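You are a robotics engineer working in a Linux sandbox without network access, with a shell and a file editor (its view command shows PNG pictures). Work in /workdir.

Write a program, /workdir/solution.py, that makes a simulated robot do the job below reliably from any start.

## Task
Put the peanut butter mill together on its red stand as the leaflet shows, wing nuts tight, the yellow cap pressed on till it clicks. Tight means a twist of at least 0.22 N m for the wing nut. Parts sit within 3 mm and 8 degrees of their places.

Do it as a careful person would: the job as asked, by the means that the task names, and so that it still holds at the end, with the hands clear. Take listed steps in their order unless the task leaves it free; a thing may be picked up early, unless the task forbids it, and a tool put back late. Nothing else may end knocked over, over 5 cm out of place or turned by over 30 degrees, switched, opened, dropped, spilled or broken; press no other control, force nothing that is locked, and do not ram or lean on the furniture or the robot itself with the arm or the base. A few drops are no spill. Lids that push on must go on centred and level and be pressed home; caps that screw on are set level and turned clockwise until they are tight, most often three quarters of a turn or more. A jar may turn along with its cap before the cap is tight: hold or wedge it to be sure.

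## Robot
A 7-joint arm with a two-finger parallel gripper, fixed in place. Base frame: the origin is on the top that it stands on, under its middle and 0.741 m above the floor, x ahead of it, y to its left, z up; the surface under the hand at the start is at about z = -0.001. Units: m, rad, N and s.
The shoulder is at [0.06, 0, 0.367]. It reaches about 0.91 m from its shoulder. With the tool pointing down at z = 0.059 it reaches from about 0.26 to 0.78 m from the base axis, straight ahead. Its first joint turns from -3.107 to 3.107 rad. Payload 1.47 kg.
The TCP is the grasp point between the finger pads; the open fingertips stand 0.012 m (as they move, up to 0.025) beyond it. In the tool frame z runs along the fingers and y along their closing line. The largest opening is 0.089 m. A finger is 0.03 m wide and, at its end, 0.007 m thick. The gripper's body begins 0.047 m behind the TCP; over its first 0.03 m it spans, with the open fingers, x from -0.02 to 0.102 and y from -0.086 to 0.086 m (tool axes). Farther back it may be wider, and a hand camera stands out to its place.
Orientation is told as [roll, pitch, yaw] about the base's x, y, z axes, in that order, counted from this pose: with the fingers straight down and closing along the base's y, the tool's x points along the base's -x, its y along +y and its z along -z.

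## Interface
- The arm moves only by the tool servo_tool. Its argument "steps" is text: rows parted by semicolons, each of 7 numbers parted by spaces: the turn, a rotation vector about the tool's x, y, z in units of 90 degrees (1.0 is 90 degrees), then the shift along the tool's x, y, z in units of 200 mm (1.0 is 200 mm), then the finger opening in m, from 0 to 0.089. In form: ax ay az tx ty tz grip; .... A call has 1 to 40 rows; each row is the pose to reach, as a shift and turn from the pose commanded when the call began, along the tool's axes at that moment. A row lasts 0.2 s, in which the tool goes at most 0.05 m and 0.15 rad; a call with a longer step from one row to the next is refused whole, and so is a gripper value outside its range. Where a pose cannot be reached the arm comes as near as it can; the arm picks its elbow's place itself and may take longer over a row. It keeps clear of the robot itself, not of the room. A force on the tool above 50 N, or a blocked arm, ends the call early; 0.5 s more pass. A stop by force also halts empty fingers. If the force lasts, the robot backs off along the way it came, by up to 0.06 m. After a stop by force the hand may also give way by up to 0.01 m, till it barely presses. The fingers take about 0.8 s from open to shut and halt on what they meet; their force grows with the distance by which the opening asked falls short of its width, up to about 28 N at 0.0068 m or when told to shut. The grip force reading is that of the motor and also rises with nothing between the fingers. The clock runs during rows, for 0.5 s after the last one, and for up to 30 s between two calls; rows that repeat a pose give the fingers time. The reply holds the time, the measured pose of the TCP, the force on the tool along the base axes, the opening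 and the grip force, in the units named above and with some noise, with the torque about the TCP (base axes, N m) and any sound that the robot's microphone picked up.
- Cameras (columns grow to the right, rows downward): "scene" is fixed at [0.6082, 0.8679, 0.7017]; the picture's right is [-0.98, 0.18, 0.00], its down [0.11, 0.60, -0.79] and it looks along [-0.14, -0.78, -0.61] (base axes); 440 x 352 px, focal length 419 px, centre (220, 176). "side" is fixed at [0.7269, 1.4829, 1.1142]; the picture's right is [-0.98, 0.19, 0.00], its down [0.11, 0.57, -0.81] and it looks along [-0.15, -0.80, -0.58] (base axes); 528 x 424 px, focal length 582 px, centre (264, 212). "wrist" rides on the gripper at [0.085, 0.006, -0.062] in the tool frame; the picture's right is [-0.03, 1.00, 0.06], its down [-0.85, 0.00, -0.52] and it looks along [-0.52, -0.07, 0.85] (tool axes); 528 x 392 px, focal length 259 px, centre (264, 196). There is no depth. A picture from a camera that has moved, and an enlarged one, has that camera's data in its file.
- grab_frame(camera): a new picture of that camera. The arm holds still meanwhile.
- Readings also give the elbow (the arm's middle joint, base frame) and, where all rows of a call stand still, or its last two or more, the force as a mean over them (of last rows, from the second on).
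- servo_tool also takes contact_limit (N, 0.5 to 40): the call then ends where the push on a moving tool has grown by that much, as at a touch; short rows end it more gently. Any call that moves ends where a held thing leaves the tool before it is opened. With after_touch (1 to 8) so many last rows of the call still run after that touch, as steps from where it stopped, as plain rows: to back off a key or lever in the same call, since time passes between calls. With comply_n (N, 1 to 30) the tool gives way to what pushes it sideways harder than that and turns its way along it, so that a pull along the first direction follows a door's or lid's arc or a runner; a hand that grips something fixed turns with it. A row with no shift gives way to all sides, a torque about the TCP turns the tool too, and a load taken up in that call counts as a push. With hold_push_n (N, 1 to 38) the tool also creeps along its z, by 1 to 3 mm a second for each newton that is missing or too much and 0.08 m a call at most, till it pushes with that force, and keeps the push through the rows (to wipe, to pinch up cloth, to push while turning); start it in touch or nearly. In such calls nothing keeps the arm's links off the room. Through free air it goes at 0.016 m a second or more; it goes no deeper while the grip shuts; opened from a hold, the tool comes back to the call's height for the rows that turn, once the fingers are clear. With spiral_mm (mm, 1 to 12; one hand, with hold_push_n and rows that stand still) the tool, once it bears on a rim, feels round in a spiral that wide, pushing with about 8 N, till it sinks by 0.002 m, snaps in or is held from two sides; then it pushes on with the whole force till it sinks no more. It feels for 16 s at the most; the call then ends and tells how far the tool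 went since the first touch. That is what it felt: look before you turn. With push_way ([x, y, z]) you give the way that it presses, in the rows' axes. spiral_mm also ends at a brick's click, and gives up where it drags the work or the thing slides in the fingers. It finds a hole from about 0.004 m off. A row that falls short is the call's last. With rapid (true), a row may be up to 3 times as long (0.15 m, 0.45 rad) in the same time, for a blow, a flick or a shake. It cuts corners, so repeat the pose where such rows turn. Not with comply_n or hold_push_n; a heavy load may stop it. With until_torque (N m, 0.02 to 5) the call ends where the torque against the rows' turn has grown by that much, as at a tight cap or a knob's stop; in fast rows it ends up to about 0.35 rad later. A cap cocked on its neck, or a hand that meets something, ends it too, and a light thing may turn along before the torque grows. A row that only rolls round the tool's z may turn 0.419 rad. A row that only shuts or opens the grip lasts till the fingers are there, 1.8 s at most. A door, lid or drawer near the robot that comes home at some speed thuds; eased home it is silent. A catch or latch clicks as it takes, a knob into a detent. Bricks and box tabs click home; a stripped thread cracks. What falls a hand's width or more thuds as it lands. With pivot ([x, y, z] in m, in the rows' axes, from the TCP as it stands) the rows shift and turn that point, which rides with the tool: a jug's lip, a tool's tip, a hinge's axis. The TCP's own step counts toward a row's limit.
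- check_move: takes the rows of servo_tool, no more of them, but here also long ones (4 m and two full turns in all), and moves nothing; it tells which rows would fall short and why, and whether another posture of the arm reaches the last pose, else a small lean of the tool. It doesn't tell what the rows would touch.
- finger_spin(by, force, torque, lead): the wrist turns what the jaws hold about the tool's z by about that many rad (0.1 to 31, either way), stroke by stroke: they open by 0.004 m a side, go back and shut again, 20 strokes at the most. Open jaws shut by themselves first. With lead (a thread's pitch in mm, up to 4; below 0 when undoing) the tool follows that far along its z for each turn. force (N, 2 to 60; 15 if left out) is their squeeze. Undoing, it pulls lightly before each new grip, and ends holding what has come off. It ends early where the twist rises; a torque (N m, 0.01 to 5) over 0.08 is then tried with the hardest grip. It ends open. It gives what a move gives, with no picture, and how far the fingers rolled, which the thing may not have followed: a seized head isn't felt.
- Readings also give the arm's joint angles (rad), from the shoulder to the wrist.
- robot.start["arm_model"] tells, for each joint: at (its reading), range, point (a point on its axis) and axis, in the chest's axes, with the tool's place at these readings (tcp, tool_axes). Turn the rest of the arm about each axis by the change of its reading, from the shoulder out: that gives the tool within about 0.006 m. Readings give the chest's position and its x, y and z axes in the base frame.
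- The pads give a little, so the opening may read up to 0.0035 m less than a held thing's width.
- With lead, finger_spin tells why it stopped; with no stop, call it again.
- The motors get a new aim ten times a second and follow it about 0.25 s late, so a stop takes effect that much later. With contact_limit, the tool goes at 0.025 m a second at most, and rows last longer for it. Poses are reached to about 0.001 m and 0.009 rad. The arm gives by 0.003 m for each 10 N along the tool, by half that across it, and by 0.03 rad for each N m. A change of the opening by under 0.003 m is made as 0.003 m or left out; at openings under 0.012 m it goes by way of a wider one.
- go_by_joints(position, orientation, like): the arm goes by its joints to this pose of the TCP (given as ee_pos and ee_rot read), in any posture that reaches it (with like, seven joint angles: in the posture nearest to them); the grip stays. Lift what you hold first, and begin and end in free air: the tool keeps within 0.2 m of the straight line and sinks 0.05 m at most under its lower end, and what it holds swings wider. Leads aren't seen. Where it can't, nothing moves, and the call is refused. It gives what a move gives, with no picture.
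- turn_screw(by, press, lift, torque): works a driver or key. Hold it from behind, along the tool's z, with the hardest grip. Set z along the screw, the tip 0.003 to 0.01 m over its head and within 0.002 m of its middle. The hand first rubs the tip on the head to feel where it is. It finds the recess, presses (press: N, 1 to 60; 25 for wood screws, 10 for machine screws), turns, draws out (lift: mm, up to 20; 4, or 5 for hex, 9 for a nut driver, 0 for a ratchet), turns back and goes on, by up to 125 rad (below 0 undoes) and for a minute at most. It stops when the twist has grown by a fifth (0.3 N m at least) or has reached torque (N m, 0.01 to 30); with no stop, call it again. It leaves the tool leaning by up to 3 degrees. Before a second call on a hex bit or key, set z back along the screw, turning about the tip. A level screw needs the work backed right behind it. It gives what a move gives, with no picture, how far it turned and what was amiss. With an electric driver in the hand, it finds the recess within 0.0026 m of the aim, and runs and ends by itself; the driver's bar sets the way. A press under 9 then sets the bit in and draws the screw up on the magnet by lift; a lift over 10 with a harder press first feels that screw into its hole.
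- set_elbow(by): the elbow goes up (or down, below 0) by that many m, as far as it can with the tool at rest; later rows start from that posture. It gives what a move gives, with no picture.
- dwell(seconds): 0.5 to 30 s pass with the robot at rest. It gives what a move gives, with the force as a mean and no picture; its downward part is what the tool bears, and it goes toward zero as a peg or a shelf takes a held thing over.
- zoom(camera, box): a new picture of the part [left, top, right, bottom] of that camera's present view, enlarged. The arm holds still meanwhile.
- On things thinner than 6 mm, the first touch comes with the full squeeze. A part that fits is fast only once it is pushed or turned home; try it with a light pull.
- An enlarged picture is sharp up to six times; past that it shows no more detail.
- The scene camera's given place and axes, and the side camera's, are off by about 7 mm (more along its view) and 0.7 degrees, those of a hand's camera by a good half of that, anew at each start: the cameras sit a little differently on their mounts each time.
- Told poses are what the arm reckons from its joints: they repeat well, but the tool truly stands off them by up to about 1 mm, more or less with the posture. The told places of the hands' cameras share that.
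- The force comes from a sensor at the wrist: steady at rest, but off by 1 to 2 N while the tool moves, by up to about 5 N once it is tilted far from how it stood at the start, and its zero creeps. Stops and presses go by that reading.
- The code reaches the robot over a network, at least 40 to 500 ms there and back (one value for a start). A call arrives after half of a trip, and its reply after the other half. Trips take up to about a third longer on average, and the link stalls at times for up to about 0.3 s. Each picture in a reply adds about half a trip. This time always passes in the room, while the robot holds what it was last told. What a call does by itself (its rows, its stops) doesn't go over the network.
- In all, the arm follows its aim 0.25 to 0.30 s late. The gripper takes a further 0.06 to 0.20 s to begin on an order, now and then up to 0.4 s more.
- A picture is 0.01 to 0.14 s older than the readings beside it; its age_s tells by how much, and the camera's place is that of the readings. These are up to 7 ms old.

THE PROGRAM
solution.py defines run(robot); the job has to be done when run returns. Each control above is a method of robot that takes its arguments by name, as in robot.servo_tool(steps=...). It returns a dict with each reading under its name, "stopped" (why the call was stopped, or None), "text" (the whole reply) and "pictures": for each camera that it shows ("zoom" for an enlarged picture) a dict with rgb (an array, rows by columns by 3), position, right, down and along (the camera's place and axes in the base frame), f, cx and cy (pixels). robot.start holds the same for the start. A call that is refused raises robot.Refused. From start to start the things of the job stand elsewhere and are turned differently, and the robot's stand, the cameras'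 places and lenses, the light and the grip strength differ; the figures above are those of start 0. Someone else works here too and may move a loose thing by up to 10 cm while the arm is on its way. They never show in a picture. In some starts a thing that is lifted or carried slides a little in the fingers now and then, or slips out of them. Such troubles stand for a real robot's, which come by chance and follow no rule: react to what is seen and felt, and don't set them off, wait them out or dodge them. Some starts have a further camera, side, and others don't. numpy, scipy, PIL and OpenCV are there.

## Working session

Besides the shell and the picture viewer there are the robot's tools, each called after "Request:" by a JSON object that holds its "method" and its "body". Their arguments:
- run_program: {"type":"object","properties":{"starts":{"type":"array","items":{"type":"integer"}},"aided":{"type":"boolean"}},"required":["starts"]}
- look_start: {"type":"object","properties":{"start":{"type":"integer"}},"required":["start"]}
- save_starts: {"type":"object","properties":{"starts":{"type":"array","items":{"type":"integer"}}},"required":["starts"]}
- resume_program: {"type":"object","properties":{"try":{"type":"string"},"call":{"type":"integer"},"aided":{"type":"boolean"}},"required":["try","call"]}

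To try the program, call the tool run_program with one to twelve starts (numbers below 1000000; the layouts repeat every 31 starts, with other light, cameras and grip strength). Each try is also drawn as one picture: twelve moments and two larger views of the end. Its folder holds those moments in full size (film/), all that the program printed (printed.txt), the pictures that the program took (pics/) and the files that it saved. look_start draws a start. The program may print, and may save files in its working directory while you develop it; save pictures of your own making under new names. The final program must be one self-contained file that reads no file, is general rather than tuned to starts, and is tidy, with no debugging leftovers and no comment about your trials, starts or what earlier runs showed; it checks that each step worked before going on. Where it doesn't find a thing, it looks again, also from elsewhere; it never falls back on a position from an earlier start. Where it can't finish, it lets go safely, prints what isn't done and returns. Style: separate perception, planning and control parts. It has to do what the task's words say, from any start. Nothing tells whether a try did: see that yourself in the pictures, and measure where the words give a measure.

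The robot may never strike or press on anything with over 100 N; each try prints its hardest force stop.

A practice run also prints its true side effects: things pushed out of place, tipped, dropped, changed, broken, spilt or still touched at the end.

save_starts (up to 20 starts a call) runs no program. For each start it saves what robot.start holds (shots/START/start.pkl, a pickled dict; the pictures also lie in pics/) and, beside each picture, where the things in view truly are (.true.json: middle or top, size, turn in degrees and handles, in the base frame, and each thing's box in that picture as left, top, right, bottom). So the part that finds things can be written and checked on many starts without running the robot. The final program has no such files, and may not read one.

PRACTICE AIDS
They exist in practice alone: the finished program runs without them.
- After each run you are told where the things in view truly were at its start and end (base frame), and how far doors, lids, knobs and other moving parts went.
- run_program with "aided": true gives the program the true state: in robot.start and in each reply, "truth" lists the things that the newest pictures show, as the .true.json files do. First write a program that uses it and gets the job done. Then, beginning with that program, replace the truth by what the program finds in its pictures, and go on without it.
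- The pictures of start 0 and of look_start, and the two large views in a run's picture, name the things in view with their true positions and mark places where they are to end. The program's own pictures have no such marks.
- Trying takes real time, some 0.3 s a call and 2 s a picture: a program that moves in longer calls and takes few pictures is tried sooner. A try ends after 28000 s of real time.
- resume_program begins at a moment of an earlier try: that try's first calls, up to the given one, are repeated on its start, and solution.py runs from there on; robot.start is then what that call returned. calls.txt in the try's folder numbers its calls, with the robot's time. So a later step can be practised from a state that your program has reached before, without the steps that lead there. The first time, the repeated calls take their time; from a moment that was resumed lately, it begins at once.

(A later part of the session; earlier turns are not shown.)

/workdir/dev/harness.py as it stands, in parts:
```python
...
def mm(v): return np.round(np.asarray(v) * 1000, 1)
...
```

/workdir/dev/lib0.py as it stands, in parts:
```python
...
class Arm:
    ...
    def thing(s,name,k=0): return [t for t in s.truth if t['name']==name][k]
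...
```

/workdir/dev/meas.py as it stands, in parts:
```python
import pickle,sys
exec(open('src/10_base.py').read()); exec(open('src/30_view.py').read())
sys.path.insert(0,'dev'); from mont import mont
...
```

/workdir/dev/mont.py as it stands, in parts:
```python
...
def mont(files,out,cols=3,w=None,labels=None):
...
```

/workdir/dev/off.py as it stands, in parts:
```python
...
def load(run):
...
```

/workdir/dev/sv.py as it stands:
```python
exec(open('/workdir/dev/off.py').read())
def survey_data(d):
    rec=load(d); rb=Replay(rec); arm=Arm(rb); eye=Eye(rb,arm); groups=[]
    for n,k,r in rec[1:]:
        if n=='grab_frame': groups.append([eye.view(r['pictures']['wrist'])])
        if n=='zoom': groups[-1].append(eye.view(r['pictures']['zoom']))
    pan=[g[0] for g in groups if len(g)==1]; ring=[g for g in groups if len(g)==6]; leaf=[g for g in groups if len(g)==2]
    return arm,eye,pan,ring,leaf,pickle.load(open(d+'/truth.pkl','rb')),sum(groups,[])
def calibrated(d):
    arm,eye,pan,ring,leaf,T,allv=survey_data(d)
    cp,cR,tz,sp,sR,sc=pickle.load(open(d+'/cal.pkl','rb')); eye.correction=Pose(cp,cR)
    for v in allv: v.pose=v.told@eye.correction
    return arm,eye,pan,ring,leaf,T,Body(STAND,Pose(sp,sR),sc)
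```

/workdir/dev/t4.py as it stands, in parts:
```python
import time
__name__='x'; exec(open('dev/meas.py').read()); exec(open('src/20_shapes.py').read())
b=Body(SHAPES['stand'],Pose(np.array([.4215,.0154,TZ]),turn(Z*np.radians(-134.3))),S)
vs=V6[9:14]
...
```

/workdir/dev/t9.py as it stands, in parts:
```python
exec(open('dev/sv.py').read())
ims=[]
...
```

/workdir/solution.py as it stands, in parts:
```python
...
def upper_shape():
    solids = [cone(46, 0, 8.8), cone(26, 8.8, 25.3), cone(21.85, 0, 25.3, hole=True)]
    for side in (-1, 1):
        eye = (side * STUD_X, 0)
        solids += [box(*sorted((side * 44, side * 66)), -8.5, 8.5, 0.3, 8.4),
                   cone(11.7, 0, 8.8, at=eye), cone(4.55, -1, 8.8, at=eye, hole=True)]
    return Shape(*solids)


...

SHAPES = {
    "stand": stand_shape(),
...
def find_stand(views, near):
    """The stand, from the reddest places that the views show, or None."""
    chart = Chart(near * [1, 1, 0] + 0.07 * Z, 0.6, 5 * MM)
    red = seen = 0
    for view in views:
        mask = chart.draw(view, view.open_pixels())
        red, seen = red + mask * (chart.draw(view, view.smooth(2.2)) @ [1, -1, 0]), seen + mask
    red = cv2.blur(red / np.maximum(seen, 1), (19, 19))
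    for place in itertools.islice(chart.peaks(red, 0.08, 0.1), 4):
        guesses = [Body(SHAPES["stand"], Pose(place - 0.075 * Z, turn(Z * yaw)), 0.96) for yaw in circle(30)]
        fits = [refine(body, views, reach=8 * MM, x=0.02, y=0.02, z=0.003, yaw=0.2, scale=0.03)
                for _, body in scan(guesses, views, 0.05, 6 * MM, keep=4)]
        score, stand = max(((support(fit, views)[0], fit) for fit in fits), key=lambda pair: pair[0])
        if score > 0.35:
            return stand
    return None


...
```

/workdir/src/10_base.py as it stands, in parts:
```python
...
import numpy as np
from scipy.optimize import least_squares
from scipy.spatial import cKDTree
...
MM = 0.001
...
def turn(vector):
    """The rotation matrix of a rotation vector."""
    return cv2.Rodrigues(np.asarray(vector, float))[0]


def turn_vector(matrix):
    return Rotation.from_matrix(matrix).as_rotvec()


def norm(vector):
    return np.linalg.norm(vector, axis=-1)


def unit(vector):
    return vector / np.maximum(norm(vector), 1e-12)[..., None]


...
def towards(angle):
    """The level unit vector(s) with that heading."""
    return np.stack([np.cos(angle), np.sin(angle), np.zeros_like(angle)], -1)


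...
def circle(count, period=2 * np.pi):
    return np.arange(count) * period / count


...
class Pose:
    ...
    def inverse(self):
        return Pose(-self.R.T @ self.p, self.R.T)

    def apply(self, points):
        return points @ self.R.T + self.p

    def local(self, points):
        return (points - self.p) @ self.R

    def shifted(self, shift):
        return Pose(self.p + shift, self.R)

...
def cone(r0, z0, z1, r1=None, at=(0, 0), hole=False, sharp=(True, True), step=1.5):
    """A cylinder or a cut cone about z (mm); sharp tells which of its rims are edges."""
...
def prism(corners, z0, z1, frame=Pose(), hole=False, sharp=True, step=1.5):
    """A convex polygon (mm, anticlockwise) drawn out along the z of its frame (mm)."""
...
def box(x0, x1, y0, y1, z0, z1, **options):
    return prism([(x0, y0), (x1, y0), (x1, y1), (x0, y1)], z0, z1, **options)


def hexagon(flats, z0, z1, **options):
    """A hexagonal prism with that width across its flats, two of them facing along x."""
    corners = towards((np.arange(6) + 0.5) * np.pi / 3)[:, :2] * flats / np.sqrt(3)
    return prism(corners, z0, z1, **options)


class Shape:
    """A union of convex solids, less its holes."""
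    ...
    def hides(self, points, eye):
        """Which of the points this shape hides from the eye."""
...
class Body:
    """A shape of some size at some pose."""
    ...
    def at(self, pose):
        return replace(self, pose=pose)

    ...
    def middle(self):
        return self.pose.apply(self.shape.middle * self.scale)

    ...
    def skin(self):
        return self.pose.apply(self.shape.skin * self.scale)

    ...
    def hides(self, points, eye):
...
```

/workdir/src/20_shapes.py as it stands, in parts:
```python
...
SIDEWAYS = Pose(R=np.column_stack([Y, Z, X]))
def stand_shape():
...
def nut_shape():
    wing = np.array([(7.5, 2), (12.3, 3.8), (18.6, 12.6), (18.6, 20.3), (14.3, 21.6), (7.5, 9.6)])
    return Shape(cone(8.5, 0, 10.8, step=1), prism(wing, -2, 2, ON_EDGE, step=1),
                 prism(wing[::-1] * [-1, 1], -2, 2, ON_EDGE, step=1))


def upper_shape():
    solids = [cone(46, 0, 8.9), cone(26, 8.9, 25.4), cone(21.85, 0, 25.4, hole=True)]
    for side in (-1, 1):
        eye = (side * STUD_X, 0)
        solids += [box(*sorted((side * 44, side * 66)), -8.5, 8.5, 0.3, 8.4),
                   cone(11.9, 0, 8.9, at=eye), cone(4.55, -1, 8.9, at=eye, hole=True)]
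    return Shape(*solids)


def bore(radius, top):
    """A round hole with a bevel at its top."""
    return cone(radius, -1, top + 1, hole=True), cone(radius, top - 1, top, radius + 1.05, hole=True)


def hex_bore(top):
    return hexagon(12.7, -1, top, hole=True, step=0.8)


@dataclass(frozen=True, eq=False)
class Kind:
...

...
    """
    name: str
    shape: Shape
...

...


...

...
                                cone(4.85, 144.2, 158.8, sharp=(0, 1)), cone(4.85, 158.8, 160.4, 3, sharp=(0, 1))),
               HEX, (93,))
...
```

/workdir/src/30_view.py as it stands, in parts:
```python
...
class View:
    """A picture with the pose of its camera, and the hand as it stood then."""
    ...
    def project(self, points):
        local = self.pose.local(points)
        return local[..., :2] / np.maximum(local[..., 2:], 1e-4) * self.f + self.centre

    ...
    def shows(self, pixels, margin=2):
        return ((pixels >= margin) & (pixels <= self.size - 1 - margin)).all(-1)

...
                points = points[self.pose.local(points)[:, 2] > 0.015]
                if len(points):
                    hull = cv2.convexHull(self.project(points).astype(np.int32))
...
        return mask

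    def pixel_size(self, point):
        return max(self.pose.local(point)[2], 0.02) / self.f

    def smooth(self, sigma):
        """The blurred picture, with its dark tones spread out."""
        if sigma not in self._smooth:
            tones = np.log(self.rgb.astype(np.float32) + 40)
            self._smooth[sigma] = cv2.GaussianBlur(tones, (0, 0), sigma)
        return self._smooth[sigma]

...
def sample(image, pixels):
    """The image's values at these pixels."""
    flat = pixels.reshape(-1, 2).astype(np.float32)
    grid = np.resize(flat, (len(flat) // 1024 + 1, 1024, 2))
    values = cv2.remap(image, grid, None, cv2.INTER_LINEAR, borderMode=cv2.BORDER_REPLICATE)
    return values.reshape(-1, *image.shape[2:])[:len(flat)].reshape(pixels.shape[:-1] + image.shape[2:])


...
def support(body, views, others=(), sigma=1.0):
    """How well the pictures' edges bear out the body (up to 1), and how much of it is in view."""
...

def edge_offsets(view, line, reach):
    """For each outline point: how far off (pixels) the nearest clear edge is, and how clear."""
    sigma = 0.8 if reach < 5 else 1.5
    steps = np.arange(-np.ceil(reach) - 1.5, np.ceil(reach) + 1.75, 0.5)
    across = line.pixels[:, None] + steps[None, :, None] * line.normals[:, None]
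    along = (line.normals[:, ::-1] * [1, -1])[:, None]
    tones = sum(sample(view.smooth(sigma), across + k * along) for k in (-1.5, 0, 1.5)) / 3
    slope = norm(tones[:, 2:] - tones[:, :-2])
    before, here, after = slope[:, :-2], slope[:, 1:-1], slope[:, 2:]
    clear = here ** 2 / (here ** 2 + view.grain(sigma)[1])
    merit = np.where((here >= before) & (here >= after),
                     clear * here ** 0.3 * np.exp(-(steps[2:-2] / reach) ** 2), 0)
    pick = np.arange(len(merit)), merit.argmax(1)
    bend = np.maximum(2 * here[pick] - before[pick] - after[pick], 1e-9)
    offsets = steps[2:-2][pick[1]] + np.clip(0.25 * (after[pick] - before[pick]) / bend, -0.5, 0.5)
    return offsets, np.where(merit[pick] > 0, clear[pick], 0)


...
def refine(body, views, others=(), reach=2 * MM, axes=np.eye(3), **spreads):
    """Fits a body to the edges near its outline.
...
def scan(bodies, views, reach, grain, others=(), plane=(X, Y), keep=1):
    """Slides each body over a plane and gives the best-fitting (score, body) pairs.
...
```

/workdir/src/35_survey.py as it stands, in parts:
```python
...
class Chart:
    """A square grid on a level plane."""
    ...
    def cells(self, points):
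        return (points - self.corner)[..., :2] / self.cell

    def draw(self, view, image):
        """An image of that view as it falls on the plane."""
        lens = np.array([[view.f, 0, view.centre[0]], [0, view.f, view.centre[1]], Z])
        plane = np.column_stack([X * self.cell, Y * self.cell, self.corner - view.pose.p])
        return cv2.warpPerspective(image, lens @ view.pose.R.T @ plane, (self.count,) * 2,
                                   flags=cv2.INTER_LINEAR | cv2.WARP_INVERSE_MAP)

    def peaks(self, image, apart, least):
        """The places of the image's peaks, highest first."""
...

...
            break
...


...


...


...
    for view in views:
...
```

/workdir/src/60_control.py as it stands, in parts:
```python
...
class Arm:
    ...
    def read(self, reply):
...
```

View /workdir/v/a.png

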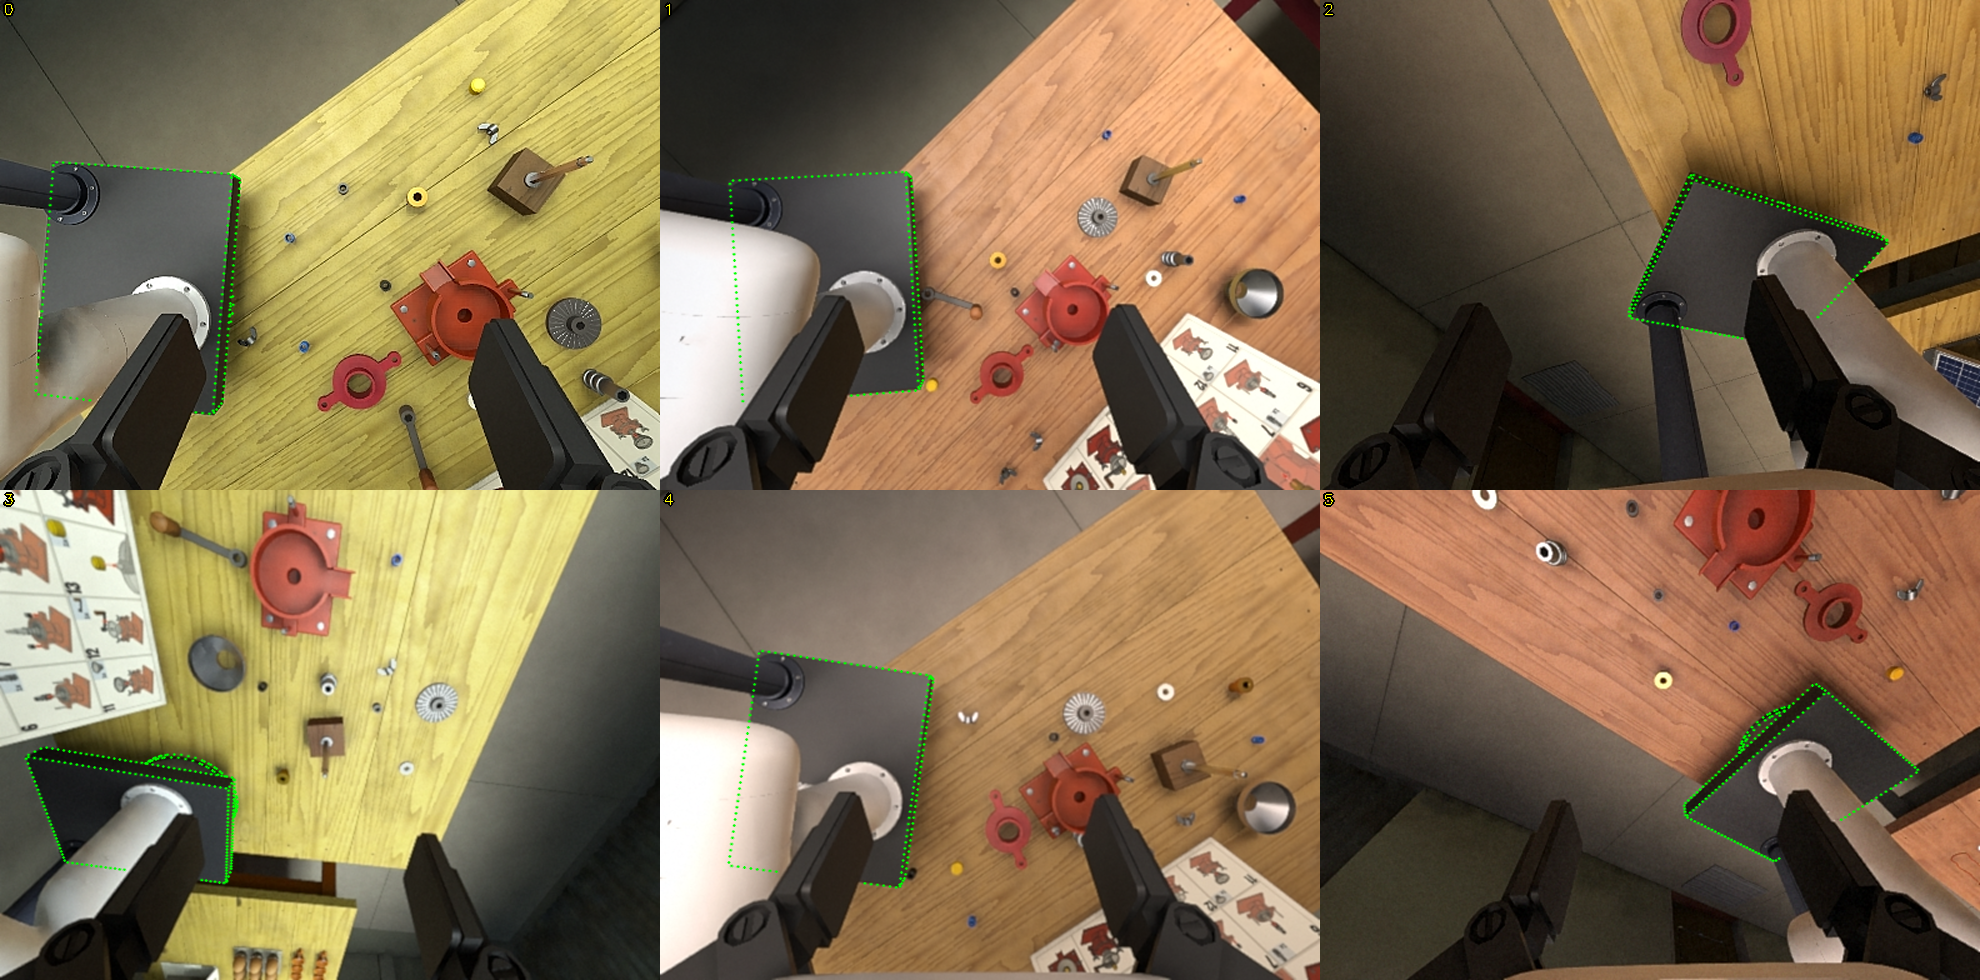

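```bash
cd /workdir && python3 - <<'E'
s=open('src/20_shapes.py').read()
a=s.index('SHAPES = {')
s=s[:a]+'''@dataclass(frozen=True, eq=False)
class Kind:
    """A kind of loose thing.

    It looks the same after a turn by period about its axis (0 if round). It may rest
    with any of the tilts (degrees about its x), the usual one first.
    """
    name: str
    shape: Shape
    period: float
    tilts: tuple
    count: int = 1

    def resting(self, place, rotation, scale):
        """This thing with its middle over a place on a level surface."""
        body = Body(self.shape, Pose(R=rotation), scale)
        return body.at(body.pose.shifted(place - np.r_[body.middle[:2], body.skin[:, 2].min()]))


STAND = stand_shape()
LEAFLET = Shape(prism([(-95, 0), (96, 0), (53, 265.5)], -210, 210, SIDEWAYS, step=8))
WALL = Shape(box(-1000, 1000, 110, 130, 0, 1000, step=30))
ROBOT_BASE = Shape(box(-138, 137, -130, 218, 64, 100, step=6), cone(120, -10, 64, step=30),
                   cone(66, 100, 112, at=(60, 0), step=30), cone(55, 112, 300, at=(60, 0), step=30))

HEX = np.pi / 3
BUSH = Kind("brass bush", Shape(cone(10, 0, 21.7), cone(16, 21.7, 30.7), *bore(6.2, 30.7)), 0, (0, 74.5, 180))
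RING = Kind("white ring", Shape(cone(16, 0, 8), *bore(6.55, 8)), 0, (0, 90))
SPINDLE = Kind("spindle", Shape(cone(5.9, 0, 36), cone(11.7, 36, 41), hexagon(12, 41, 144.2, step=2.5),
                                cone(4.85, 144.2, 158.8, sharp=(0, 1)), cone(4.85, 158.8, 160.4, 3, sharp=(0, 1))),
               HEX, (93,))
BLOCK = Kind("spindle block", Shape(box(-37.5, 37.5, -37.5, 37.5, 0, 41, step=3)), np.pi / 2, (0,))
PLATE = Kind("toothed plate", Shape(cone(42, 0, 8.7), cone(14, 8.7, 21.2), hex_bore(21.2)), HEX, (0, 180))
WORM = Kind("feed worm", Shape(cone(10.5, 0, 66, sharp=(0, 1)), cone(16.5, 4, 38, sharp=(0, 0), step=40),
                               hex_bore(66)), HEX, (0, 90))
SPACER = Kind("black spacer", Shape(cone(9, 0, 17.9), *bore(4.5, 17.9)), 0, (0, 90), 2)
UPPER = Kind("upper plate", upper_shape(), np.pi, (0, 180))
SPRING = Kind("blue spring", Shape(cone(7.85, 0, 15.7, sharp=(0, 1)), cone(4.8, -1, 15.7, hole=True)), 0, (0, 90), 2)
NUT = Kind("wing nut", nut_shape(), np.pi, (90, 0), 2)
HOPPER = Kind("hopper", Shape(cone(21.3, 0, 11), cone(26.5, 11, 14.1), cone(21.3, 14, 16, sharp=(0, 0)),
                              cone(21.3, 16, 47, 50, sharp=(0, 0)), cone(50, 47, 59),
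                              cone(18.3, -1, 17, hole=True, sharp=(0, 0)), cone(18.3, 16.3, 47.5, 47.5, hole=True),
                              cone(47.5, 47.5, 59, hole=True, sharp=(0, 1))), 0, (0, 58.6, 180))
CRANK = Kind("crank", Shape(cone(12.5, 0, 20), hex_bore(20), box(9, 110, -7.3, 7.3, 0, 7, step=2.5),
                            cone(11, 7, 53, 12.3, at=(103, 0), sharp=(0, 1), step=2.5),
                            cone(12.3, 53, 60, 5, at=(103, 0), sharp=(0, 0), step=9)), 2 * np.pi, (0, 90, -90))
CAP = Kind("yellow cap", Shape(cone(11.45, 0, 13), cone(11.45, 13, 16, 8.5, sharp=(0, 1)),
                               cone(5, 0, 12.5, hole=True)), 0, (0, 90, 180))
KINDS = (UPPER, HOPPER, PLATE, BLOCK, SPINDLE, CRANK, WORM, BUSH, RING, NUT, CAP, SPACER, SPRING)


'''
s=s.replace("cone(46, 0, 8.8), cone(26, 8.8, 25.3), cone(21.85, 0, 25.3, hole=True)","cone(46, 0, 8.9), cone(26, 8.9, 25.4), cone(21.85, 0, 25.4, hole=True)").replace("cone(11.7, 0, 8.8, at=eye), cone(4.55, -1, 8.8, at=eye","cone(11.9, 0, 8.9, at=eye), cone(4.55, -1, 8.9, at=eye")
open('src/20_shapes.py','w').write(s)

s=open('src/30_view.py').read()
a=s.index('    def open_pixels'); b=s.index('    def pixel_size')
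s=s[:a]+'''    def open_pixels(self, bodies=()):
        """A mask of the pixels that the hand and these bodies leave free."""
        mask = np.ones(self.size[::-1], np.uint8)
        for body in (self.hand, *bodies):
            for piece in body.shape.pieces:
                points = body.pose.apply(piece.skin * body.scale)
                points = points[self.pose.local(points)[:, 2] > 0.015]
                if len(points):
                    hull = cv2.convexHull(self.project(points).astype(np.int32))
                    cv2.fillConvexPoly(mask, hull, 0)
                    cv2.polylines(mask, [hull], True, 0, int(5 * MM / self.pixel_size(points.mean(0))) + 2)
        return mask

'''+s[b:]
open('src/30_view.py','w').write(s)

s=open('src/35_survey.py').read()
s=s.replace('SHAPES["stand"]','STAND')
s+='''def find_leaflet(views, stand):
    """The leaflet, which stands behind the stand and faces it, or None."""
    best = 0.4, None
    for x, y in itertools.product((0, -0.12, 0.12, -0.24, 0.24), (0.34, 0.46)):
        place = stand.pose.apply(x * X + y * Y)
        guesses = [Body(LEAFLET, Pose(place, turn(Z * (stand.pose.yaw + yaw))), scale)
                   for yaw in np.arange(-0.2, 0.21, 0.05) for scale in (0.94, 1.0, 1.06)]
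        for _, guess in scan(guesses, views, 0.09, 12 * MM, keep=3):
            fit = refine(guess, views, reach=0.02, x=0.05, y=0.05, yaw=0.2, scale=0.1)
            best = max(best, (support(fit, views)[0], fit), key=lambda pair: pair[0])
        if best[0] > 0.75:
            break
    return best[1]


def middle_value(layers):
    """The median of the layers where they are not NaN, and 0 where all are."""
    layers = np.sort(layers, 0)
    count = np.isfinite(layers).sum(0, keepdims=True)
    pair = [np.take_along_axis(layers, np.maximum(count - k, 0) // 2, 0)[0] for k in (0, 1)]
    return np.nan_to_num(sum(pair) / 2)


def find_table_edge(views, stand, fixed):
    """The corners of the wooden top round the stand."""
    chart = Chart(stand.pose.p, 0.8, 5 * MM)
    warmth = middle_value([np.where(chart.draw(view, view.open_pixels(fixed)),
                                    chart.draw(view, view.smooth(1.5)) @ [1, 0, -1], np.nan) for view in views])
    near = slice(chart.count // 2 - 40, chart.count // 2 + 40)
    wood = np.uint8(warmth > 0.65 * np.percentile(warmth[near, near], 60))
    labels = cv2.connectedComponents(cv2.morphologyEx(wood, cv2.MORPH_OPEN, np.ones((13, 13))))[1]
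    top = labels == np.bincount(labels[near, near].ravel())[1:].argmax() + 1
    return chart.points(cv2.boxPoints(cv2.minAreaRect(cv2.findNonZero(np.uint8(top)))))


def oddness(views, chart, corners, known):
    """How unlike bare wood each cell of the table looks, where no known body covers it."""
    top = np.zeros((chart.count,) * 2, np.uint8)
    cv2.fillConvexPoly(top, np.int32(chart.cells(corners + 0.02 * unit(corners.mean(0) - corners))), 1)
    coarse, layers = int(0.01 / chart.cell), []
    for view in views:
        mask = (top & chart.draw(view, view.open_pixels(known))) > 0
        if mask.sum() * chart.cell ** 2 < 0.01:
            continue
        tones = chart.draw(view, view.smooth(0.5))
        tones[~mask] = np.median(tones[mask], 0)
        wood = cv2.medianBlur(np.uint8(np.clip(120 * (tones[::coarse, ::coarse] - 3.6), 0, 255)), 17)
        tones -= cv2.resize(np.float32(wood) / 120 + 3.6, top.shape)
        layers.append(np.where(mask[..., None], tones, np.nan))
    if not layers:
        return np.float32(0 * top)
    odd = middle_value(layers)
    plain = odd[odd.any(2)][::7]
    for _ in range(4):
        whiten = np.linalg.cholesky(np.linalg.inv(plain.T @ plain / len(plain) + 0.008 ** 2 * np.eye(3)))
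        plain = plain[norm(plain @ whiten) < 3.5]
    return np.float32(norm(odd @ whiten))


'''
open('src/35_survey.py','w').write(s)
for f in ('dev/sv.py',): 
    s=open(f).read().replace("SHAPES['stand']","STAND"); open(f,'w').write(s)
E
cat > dev/t10.py <<'E'
exec(open('dev/sv.py').read())
ims=[]
for d in sorted(glob.glob('runs/'+sys.argv[1]+'*')):
    arm,eye,pan,ring,leaf,T,s=calibrated(d)
    W=[g[0] for g in ring]; Q=sum([g[1:5] for g in ring],[])
    t=time.time(); L=find_leaflet(W,s); t1=time.time()-t; Lt=[t for t in T if t['name']=='leaflet'][0]
    fixed=[s,L,Body(ROBOT_BASE,Pose())]
    t=time.time(); E=find_table_edge(W,s,fixed); ch=Chart(s.pose.p,.55,.002); o=oddness(W,ch,E,fixed); t2=time.time()-t
    ob=cv2.GaussianBlur(np.minimum(o,12),(0,0),2)
    vals=sorted((round(float(sample(cv2.dilate(ob,np.ones((9,9))),ch.cells(np.array([t['centre']])))[0]),1),t['name']) for t in T if t['name'] not in('leaflet','red upper plate','steel hopper'))
    C=np.array([t['centre'] for t in T if t is not Lt]); Rr=np.array([max(t['size'][:2])/2 for t in T if t is not Lt])
    false=[round(float(sample(ob,ch.cells(p[None]))[0]),1) for p in ch.peaks(ob,.02,3) if (norm((C-p)[:,:2])-Rr).min()>.03]
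    print(d,mm(L.pose.p-Lt['centre'])[:2],round(support(L,W)[0],2),round(t1,1),round(t2,1),vals[:2],len(false),false[:6])
    im=cv2.cvtColor(np.uint8(np.clip(o*20,0,255)),cv2.COLOR_GRAY2BGR); cv2.polylines(im,[np.int32(ch.cells(E))],True,(0,255,0),1); ims.append(im[::-1].copy())
    pickle.dump((L.pose.p,L.pose.R,L.scale,E),open(d+'/leaf.pkl','wb'))
mont(ims,'v/a.png',4,450)
E
python3 dev/t10.py 010
```

```text
runs/010_start0 [ 0.3 -0. ] 0.91 0.7 0.3 [(10.9, 'yellow end cap'), (11.3, 'brass bush')] 159 [12.0, 12.0, 12.0, 11.9, 11.9, 11.9]
runs/010_start11 [-0.4  0.3] 0.95 0.7 0.3 [(11.4, 'wing nut'), (11.5, 'black spacer')] 141 [12.0, 12.0, 12.0, 12.0, 12.0, 12.0]
runs/010_start12 [-0.2  1.6] 0.94 0.7 0.3 [(11.4, 'black spacer'), (11.5, 'black spacer')] 107 [12.0, 12.0, 12.0, 12.0, 11.9, 11.9]
runs/010_start19 [0.5 1.9] 0.96 0.7 0.3 [(5.2, 'mill spindle'), (5.2, 'spindle block')] 129 [12.0, 12.0, 12.0, 12.0, 12.0, 12.0]
runs/010_start22 [-0.8  1.4] 0.92 0.7 0.3 [(11.1, 'brass bush'), (11.4, 'black spacer')] 108 [11.8, 11.8, 11.8, 11.8, 11.7, 11.7]
runs/010_start23 [-0.3 -0.8] 0.93 0.7 0.3 [(6.8, 'mill spindle'), (6.8, 'spindle block')] 92 [12.0, 12.0, 12.0, 12.0, 12.0, 12.0]
runs/010_start25 [-1.5  0.5] 0.96 0.7 0.3 [(10.1, 'yellow end cap'), (11.4, 'black spacer')] 115 [12.0, 12.0, 12.0, 12.0, 12.0, 12.0]
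runs/010_start28 [-2.7  1.7] 0.93 0.7 0.3 [(8.7, 'brass bush'), (8.8, 'mill spindle')] 116 [12.0, 12.0, 12.0, 12.0, 12.0, 12.0]
runs/010_start3 [-1.4  2.6] 0.95 0.8 0.3 [(7.4, 'mill spindle'), (7.4, 'spindle block')] 134 [12.0, 12.0, 12.0, 12.0, 12.0, 12.0]
runs/010_start4 [ 1.  -0.2] 0.93 0.7 0.3 [(11.0, 'brass bush'), (11.5, 'wing nut')] 126 [12.0, 12.0, 12.0, 12.0, 12.0, 12.0]
runs/010_start7 [1.  1.3] 0.94 0.6 0.2 [(8.5, 'mill spindle'), (8.5, 'spindle block')] 113 [12.0, 12.0, 12.0, 12.0, 12.0, 11.9]
runs/010_start9 [-1.1  0.5] 0.92 0.7 0.3 [(11.5, 'black spacer'), (11.5, 'white thrust ring')] 131 [12.0, 12.0, 12.0, 12.0, 11.9, 11.9]
```

View /workdir/v/a.png

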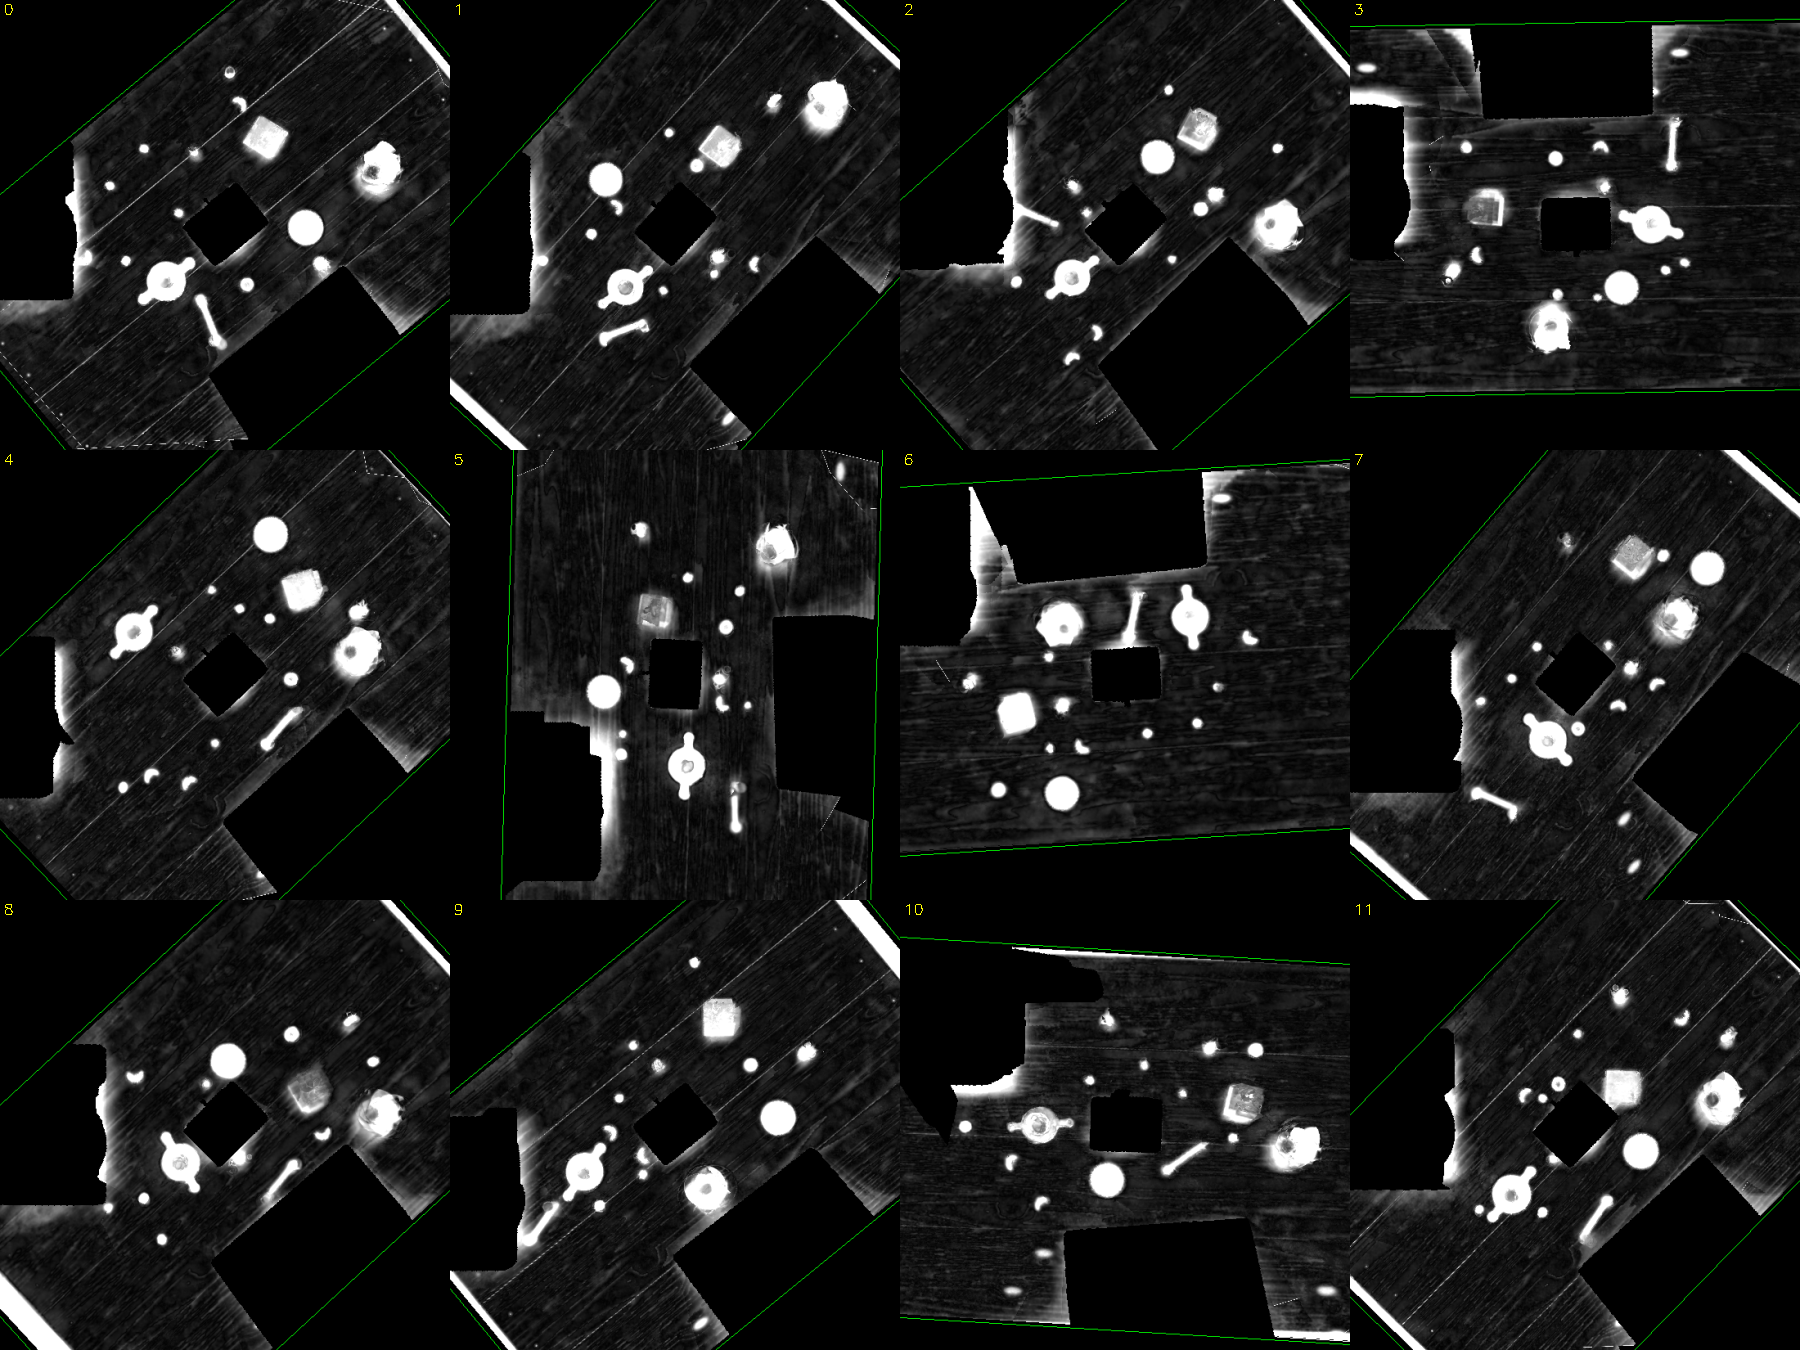

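```bash
cd /workdir && python3 - <<'E'
s=open('src/10_base.py').read()
s=s.replace("from scipy.optimize","from scipy.ndimage import distance_transform_edt\nfrom scipy.optimize")
open('src/10_base.py','w').write(s)
s=open('src/35_survey.py').read()
a=s.index('def oddness')
s=s[:a]+'''class TableMap:
    """The table's colours, scaled so that bare wood varies by about 1, where no known body covers it."""

    def __init__(self, views, chart, corners, known):
        top = np.zeros((chart.count,) * 2, np.uint8)
        cv2.fillConvexPoly(top, np.int32(chart.cells(corners)), 1)
        layers = [np.full((*top.shape, 3), np.nan, np.float32)]
        for view in views:
            mask = cv2.erode(top & chart.draw(view, view.open_pixels(known)), None) > 0
            if mask.sum() > 500:
                tones = chart.draw(view, view.smooth(0.5))
                layers.append(np.where(mask[..., None], tones - np.median(tones[mask], 0), np.nan))
        self.chart, self.seen = chart, np.isfinite(layers).any(0)[..., 0]
        colours = middle_value(layers)[tuple(distance_transform_edt(~self.seen, return_indices=True)[1])]
        wood = (colours - cv2.blur(colours, (21, 21)))[self.seen][::3]
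        for _ in range(6):
            spread = wood.T @ wood / (len(wood) + 1) + 0.01 ** 2 * np.eye(3) + 0.04 ** 2
            whiten = np.linalg.cholesky(np.linalg.inv(spread))
            wood = wood[norm(wood @ whiten) < 3]
        self.colours = np.uint8(np.clip(128 + 4 * colours @ whiten, 0, 255))

    def spots(self, radius):
        """Places where a patch of about that radius stands out, the clearest first."""
        cells = radius / self.chart.cell
        around = cv2.medianBlur(self.colours, int(2 * cells) * 2 + 1)
        contrast = np.minimum(norm(np.float32(self.colours) - around) / 4, 6) * self.seen
        return self.chart.peaks(cv2.GaussianBlur(contrast, (0, 0), 0.3 * cells), 1.1 * radius, 1.6)


def clearest(views, place, others, count=4):
    """The views that show a place from nearest, one for each camera position."""
    ring = place + 0.01 * Z + 0.015 * towards(circle(6))
    chosen = []
    for view in sorted(views, key=lambda v: (round(norm(v.pose.p - place), 2), norm(v.project(place) - v.size / 2))):
        if len(chosen) < count and all(norm(view.pose.p - v.pose.p) > 0.02 for v in chosen):
            seen = view.shows(view.project(ring), 10)
            for body in (view.hand, *others):
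                seen = seen & ~body.hides(ring, view.pose.p) if seen.any() else seen
            if seen.sum() >= 4:
                chosen.append(view)
    return chosen


def match(kind, tilts, place, views, scale, others, reach):
    """The best fit of that kind of thing resting near a place, and its score."""
    radius = norm(kind.shape.high - kind.shape.low) / 2
    grain = np.clip(0.08 * radius, 1.5 * MM, 5 * MM)
    guesses = []
    for tilt in tilts:
        period = kind.period if tilt % 180 == 0 else 2 * np.pi
        count = 3 if period == HEX else int(np.ceil(period * radius / grain / 2.5)) or 1
        guesses += [kind.resting(place, turn(Z * yaw) @ turn(X * np.radians(tilt)), scale)
                    for yaw in circle(count, period)]
    fits = []
    for _, guess in scan(guesses, views, reach, grain, others, keep=2):
        fit = refine(guess, views, others, 1.5 * grain, x=0.01, y=0.01, yaw=0.3)
        score, share = support(fit, views, others)
        fits.append((score * min(1.0, share / 0.4), fit))
    return max(fits, key=lambda pair: pair[0])


'''
open('src/35_survey.py','w').write(s)
E
cat >> dev/sv.py <<'E'
NAMES={'brass bush':BUSH,'white thrust ring':RING,'mill spindle':SPINDLE,'toothed grinding plate':PLATE,'feed worm':WORM,'red upper plate':UPPER,'black spacer':SPACER,'blue spring':SPRING,'steel hopper':HOPPER,'mill crank':CRANK,'wing nut':NUT,'yellow end cap':CAP,'spindle block':BLOCK}
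E
cat > dev/t11.py <<'E'
exec(open('dev/sv.py').read())
rows=[]
for d in sys.argv[1:]:
    arm,eye,pan,ring,leaf,T,s=calibrated(d); lp,lR,ls,E=pickle.load(open(d+'/leaf.pkl','rb'))
    W=[g[0] for g in ring]; Q=sum([g[1:5] for g in ring],[])
    known=[s,Body(LEAFLET,Pose(lp,lR),ls),Body(ROBOT_BASE,Pose())]; T=[t for t in T if t['name'] not in('leaflet','mill spindle')]
    for rad,kinds,n in ((.045,(UPPER,HOPPER,PLATE,BLOCK,CRANK),9),(.016,(WORM,BUSH,RING,NUT,CAP,SPACER,SPRING),16)):
        t0=time.time()
        M=TableMap(W,Chart(s.pose.p,.55,.002),E,known); S=list(M.spots(rad)); got={}; new=[]
        for i,p in enumerate(S[:n]):
            vs=clearest(Q,p,known)
            if not vs: continue
            for k in kinds:
                sc,b=match(k,k.tilts[:1],p,vs,s.scale,known,.055 if k is CRANK else .8*rad)
                t=min(T,key=lambda t:norm((t['centre']-b.middle)[:2])); e=norm((t['centre']-b.middle)[:2])
                ok=NAMES[t['name']] is k and e<.003
                rows.append((d,k.name,ok,t['name'] if e<.04 else 'none',sc,i))
                if ok and id(t) not in got: got[id(t)]=i; new.append(b)
        known+=new
        known+=[Body(SPINDLE.shape,b.pose.shifted(.005*Z),s.scale) for b in new if b.shape is BLOCK.shape]
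        print(d,len(S),'ranks',sorted(got.values()),'missing',[t['name'] for t in T if NAMES[t['name']] in kinds and id(t) not in got],round(time.time()-t0))
pickle.dump(rows,open('/tmp/rows%d.pkl'%os.getpid(),'wb'))
E
cat > dev/t12.py <<'E'
import pickle,glob
R=sum([pickle.load(open(f,'rb')) for f in glob.glob('/tmp/rows*.pkl')],[])
for k in sorted(set(r[1] for r in R)):
    print(k,'true',[round(float(x),2) for x in sorted(r[4] for r in R if r[1]==k and r[2])[:4]],'false',[(round(float(r[4]),2),r[3].split()[-1]) for r in sorted((r for r in R if r[1]==k and not r[2]),key=lambda r:-r[4])[:5]])
E
rm -f /tmp/rows*; export OMP_NUM_THREADS=1 OPENBLAS_NUM_THREADS=1; ls -d runs/010* | xargs -P2 -n6 python3 dev/t11.py; python3 dev/t12.py
```

```text
runs/010_start0 109 ranks [0, 1, 2, 3] missing ['mill crank'] 21
runs/010_start0 421 ranks [0, 1, 5, 6, 7, 8, 10, 11, 12] missing ['yellow end cap'] 12
runs/010_start11 79 ranks [0, 1, 2, 3] missing ['mill crank'] 16
runs/010_start11 373 ranks [0, 1, 4, 5, 7, 9, 11, 12, 15] missing ['black spacer'] 11
runs/010_start12 86 ranks [0, 2, 3] missing ['mill crank'] 19
runs/010_start12 304 ranks [0, 1, 2, 4, 7, 8, 9, 11, 12] missing ['black spacer'] 13
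runs/010_start19 81 ranks [0, 1, 2, 4] missing ['mill crank'] 35
runs/010_start19 254 ranks [0, 1, 3, 4, 5, 6, 9, 10, 12] missing ['black spacer'] 22
runs/010_start22 98 ranks [0, 1, 2, 3] missing ['mill crank'] 29
runs/010_start22 385 ranks [0, 1, 4, 6, 7, 8, 10] missing ['black spacer', 'blue spring', 'black spacer'] 15
runs/010_start23 64 ranks [0, 1, 2, 4] missing ['mill crank'] 23
runs/010_start23 184 ranks [0, 1, 3, 4, 5, 6, 7, 9] missing ['black spacer', 'black spacer'] 14
runs/010_start25 84 ranks [0, 1, 2, 3] missing ['mill crank'] 21
runs/010_start25 268 ranks [1, 2, 4, 5, 6, 8, 13, 15] missing ['white thrust ring', 'black spacer'] 14
runs/010_start28 83 ranks [0, 1, 2, 3] missing ['mill crank'] 20
runs/010_start28 351 ranks [0, 1, 2, 6, 7, 9, 10, 13, 14] missing ['brass bush'] 14
runs/010_start3 73 ranks [0, 1, 2, 3] missing ['mill crank'] 20
runs/010_start3 222 ranks [0, 2, 5, 6, 7, 8, 9, 10, 14] missing ['black spacer'] 23
runs/010_start4 85 ranks [0, 1, 2, 3, 7] missing [] 27
runs/010_start4 334 ranks [0, 1, 2, 3, 5, 7, 8, 9, 11, 13] missing [] 19
runs/010_start7 79 ranks [0, 1, 2, 4] missing ['mill crank'] 29
runs/010_start7 281 ranks [0, 1, 2, 4, 5, 6, 7, 10, 14] missing ['black spacer'] 20
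runs/010_start9 90 ranks [0, 1, 2, 3] missing ['mill crank'] 23
runs/010_start9 372 ranks [0, 1, 2, 7, 8, 10, 12, 13, 15] missing ['black spacer'] 15
black spacer true [0.84, 0.86, 0.87, 0.88] false [(0.87, 'spring'), (0.87, 'spring'), (0.87, 'spring'), (0.87, 'spring'), (0.86, 'spring')]
blue spring true [0.8, 0.83, 0.83, 0.84] false [(0.93, 'spacer'), (0.92, 'spacer'), (0.9, 'spacer'), (0.9, 'spacer'), (0.9, 'spacer')]
brass bush true [0.8, 0.8, 0.85, 0.85] false [(0.62, 'worm'), (0.61, 'worm'), (0.59, 'none'), (0.59, 'worm'), (0.58, 'worm')]
crank true [0.84] false [(0.65, 'none'), (0.61, 'none'), (0.61, 'none'), (0.6, 'none'), (0.53, 'none')]
feed worm true [0.73, 0.73, 0.73, 0.73] false [(0.48, 'none'), (0.48, 'none'), (0.47, 'none'), (0.47, 'none'), (0.47, 'none')]
hopper true [0.82, 0.84, 0.84, 0.84] false [(0.49, 'hopper'), (0.47, 'hopper'), (0.39, 'block'), (0.38, 'hopper'), (0.37, 'plate')]
spindle block true [0.69, 0.69, 0.71, 0.72] false [(0.82, 'none'), (0.43, 'hopper'), (0.43, 'none'), (0.42, 'none'), (0.42, 'none')]
toothed plate true [0.68, 0.74, 0.76, 0.77] false [(0.51, 'plate'), (0.5, 'plate'), (0.48, 'plate'), (0.47, 'plate'), (0.46, 'plate')]
upper plate true [0.68, 0.69, 0.72, 0.74] false [(0.6, 'plate'), (0.55, 'plate'), (0.44, 'plate'), (0.4, 'hopper'), (0.39, 'plate')]
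white ring true [0.92, 0.94, 0.94, 0.94] false [(0.85, 'ring'), (0.69, 'cap'), (0.68, 'none'), (0.66, 'cap'), (0.65, 'cap')]
wing nut true [0.53, 0.57, 0.58, 0.58] false [(0.56, 'ring'), (0.55, 'ring'), (0.55, 'ring'), (0.54, 'ring'), (0.54, 'ring')]
yellow cap true [0.7, 0.77, 0.8, 0.84] false [(0.87, 'spacer'), (0.86, 'spacer'), (0.82, 'spacer'), (0.82, 'none'), (0.81, 'spacer')]
```

```bash
cd /workdir && python3 - <<'E'
s=open('src/30_view.py').read()
s=s.replace('''def edge_offsets(''','''def colour(body, views, others=()):
    """The body's lightness against its surroundings, and its warmth (red over blue)."""
    found = []
    for view in views:
        points = body.skin
        seen = view.shows(view.project(points))
        for other in (body, view.hand, *others):
            seen &= ~other.hides(points, view.pose.p)
        if seen.sum() > 5:
            around = body.middle + 2 * body.radius * towards(circle(24))
            own, ground = (np.median(sample(view.smooth(0.5), view.project(p)), 0)
                           for p in (0.85 * points[seen] + 0.15 * body.middle, around))
            found.append((own[:2].mean() - ground[:2].mean(), own[0] - own[2]))
    return np.mean(found, 0) if found else np.zeros(2)


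def edge_offsets(''')
open('src/30_view.py','w').write(s)
E
cat > dev/t13.py <<'E'
exec(open('dev/sv.py').read())
C={}; ims=[]
for d in sorted(glob.glob('runs/010*')):
    arm,eye,pan,ring,leaf,T,s=calibrated(d); Q=sum([g[1:5] for g in ring],[]); known=[s,Body(ROBOT_BASE,Pose())]
    for t in T:
        k=NAMES.get(t['name'])
        if k in (WORM,BUSH,RING,NUT,CAP,SPACER,SPRING):
            p=np.r_[t['centre'][:2],s.pose.p[2]]; vs=clearest(Q,p,known); sc,b=match(k,k.tilts[:1],p,vs,s.scale,known,.003)
            C.setdefault(k.name,[]).append(np.r_[colour(b,vs,known),sc,mm(norm((b.middle-p)[:2])),len(vs)])
            if k is NUT and len(ims)<12: ims+=[draw([b],v,8,size=250,pad=30) for v in vs[:2]]
for k,c in C.items(): print(k,np.min(c,0),np.max(c,0))
L5=pickle.load(open('runs/005_start9/log.pkl','rb'));Cc=Pose(np.array([-0.0031,-0.0019,-0.0014]),turn([0.0081,-0.0035,-0.0028]))
vs=[View(l['pic'],Cc) for l in L5[36:38]]
sc,b=match(NUT,(90,),np.array([.681,.273,-.0084]),vs,.997,[],.003); print(sc,b.pose.p)
b2=refine(b,vs,axes=b.pose.R,x=.01,y=.01,z=.01,roll=.3,pitch=.3,yaw=.3); print(support(b2,vs),mm((b.pose.inverse()@b2.pose).p),turn_vector((b.pose.inverse()@b2.pose).R))
mont(ims,'v/b.png',6); mont([draw([b],v,3) for v in vs]+[vs[1].rgb[...,::-1].copy()],'v/c.png',3,500)
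cv2.imwrite('v/a.png',np.vstack([cv2.imread('v/b.png'),cv2.imread('v/c.png')]))
E
python3 dev/t13.py
```

```text
brass bush [-0.42  0.47  0.8   0.7   3.  ] [0.13 0.91 0.9  2.4  4.  ]
white ring [-0.07  0.02  0.85  0.2   3.  ] [0.55 0.19 0.96 3.4  4.  ]
feed worm [-0.65  0.14  0.72  0.1   4.  ] [-0.16  0.43  0.78  1.4   4.  ]
black spacer [-1.07  0.18  0.84  0.2   2.  ] [-0.5   0.38  0.93  2.5   4.  ]
blue spring [-0.95 -0.55  0.81  0.2   2.  ] [-0.52 -0.14  0.89  2.3   4.  ]
wing nut [-0.34  0.02  0.53  0.4   2.  ] [0.2  0.21 0.72 1.9  4.  ]
yellow cap [-0.02  0.34  0.7   0.2   1.  ] [0.4  1.23 0.91 1.8  4.  ]
0.8618315583702634 [0.69 0.26 0.  ]
(np.float64(0.8645591584009502), np.float64(1.0)) [-0.  -0.1  0.1] [-0.01  0.    0.  ]
```

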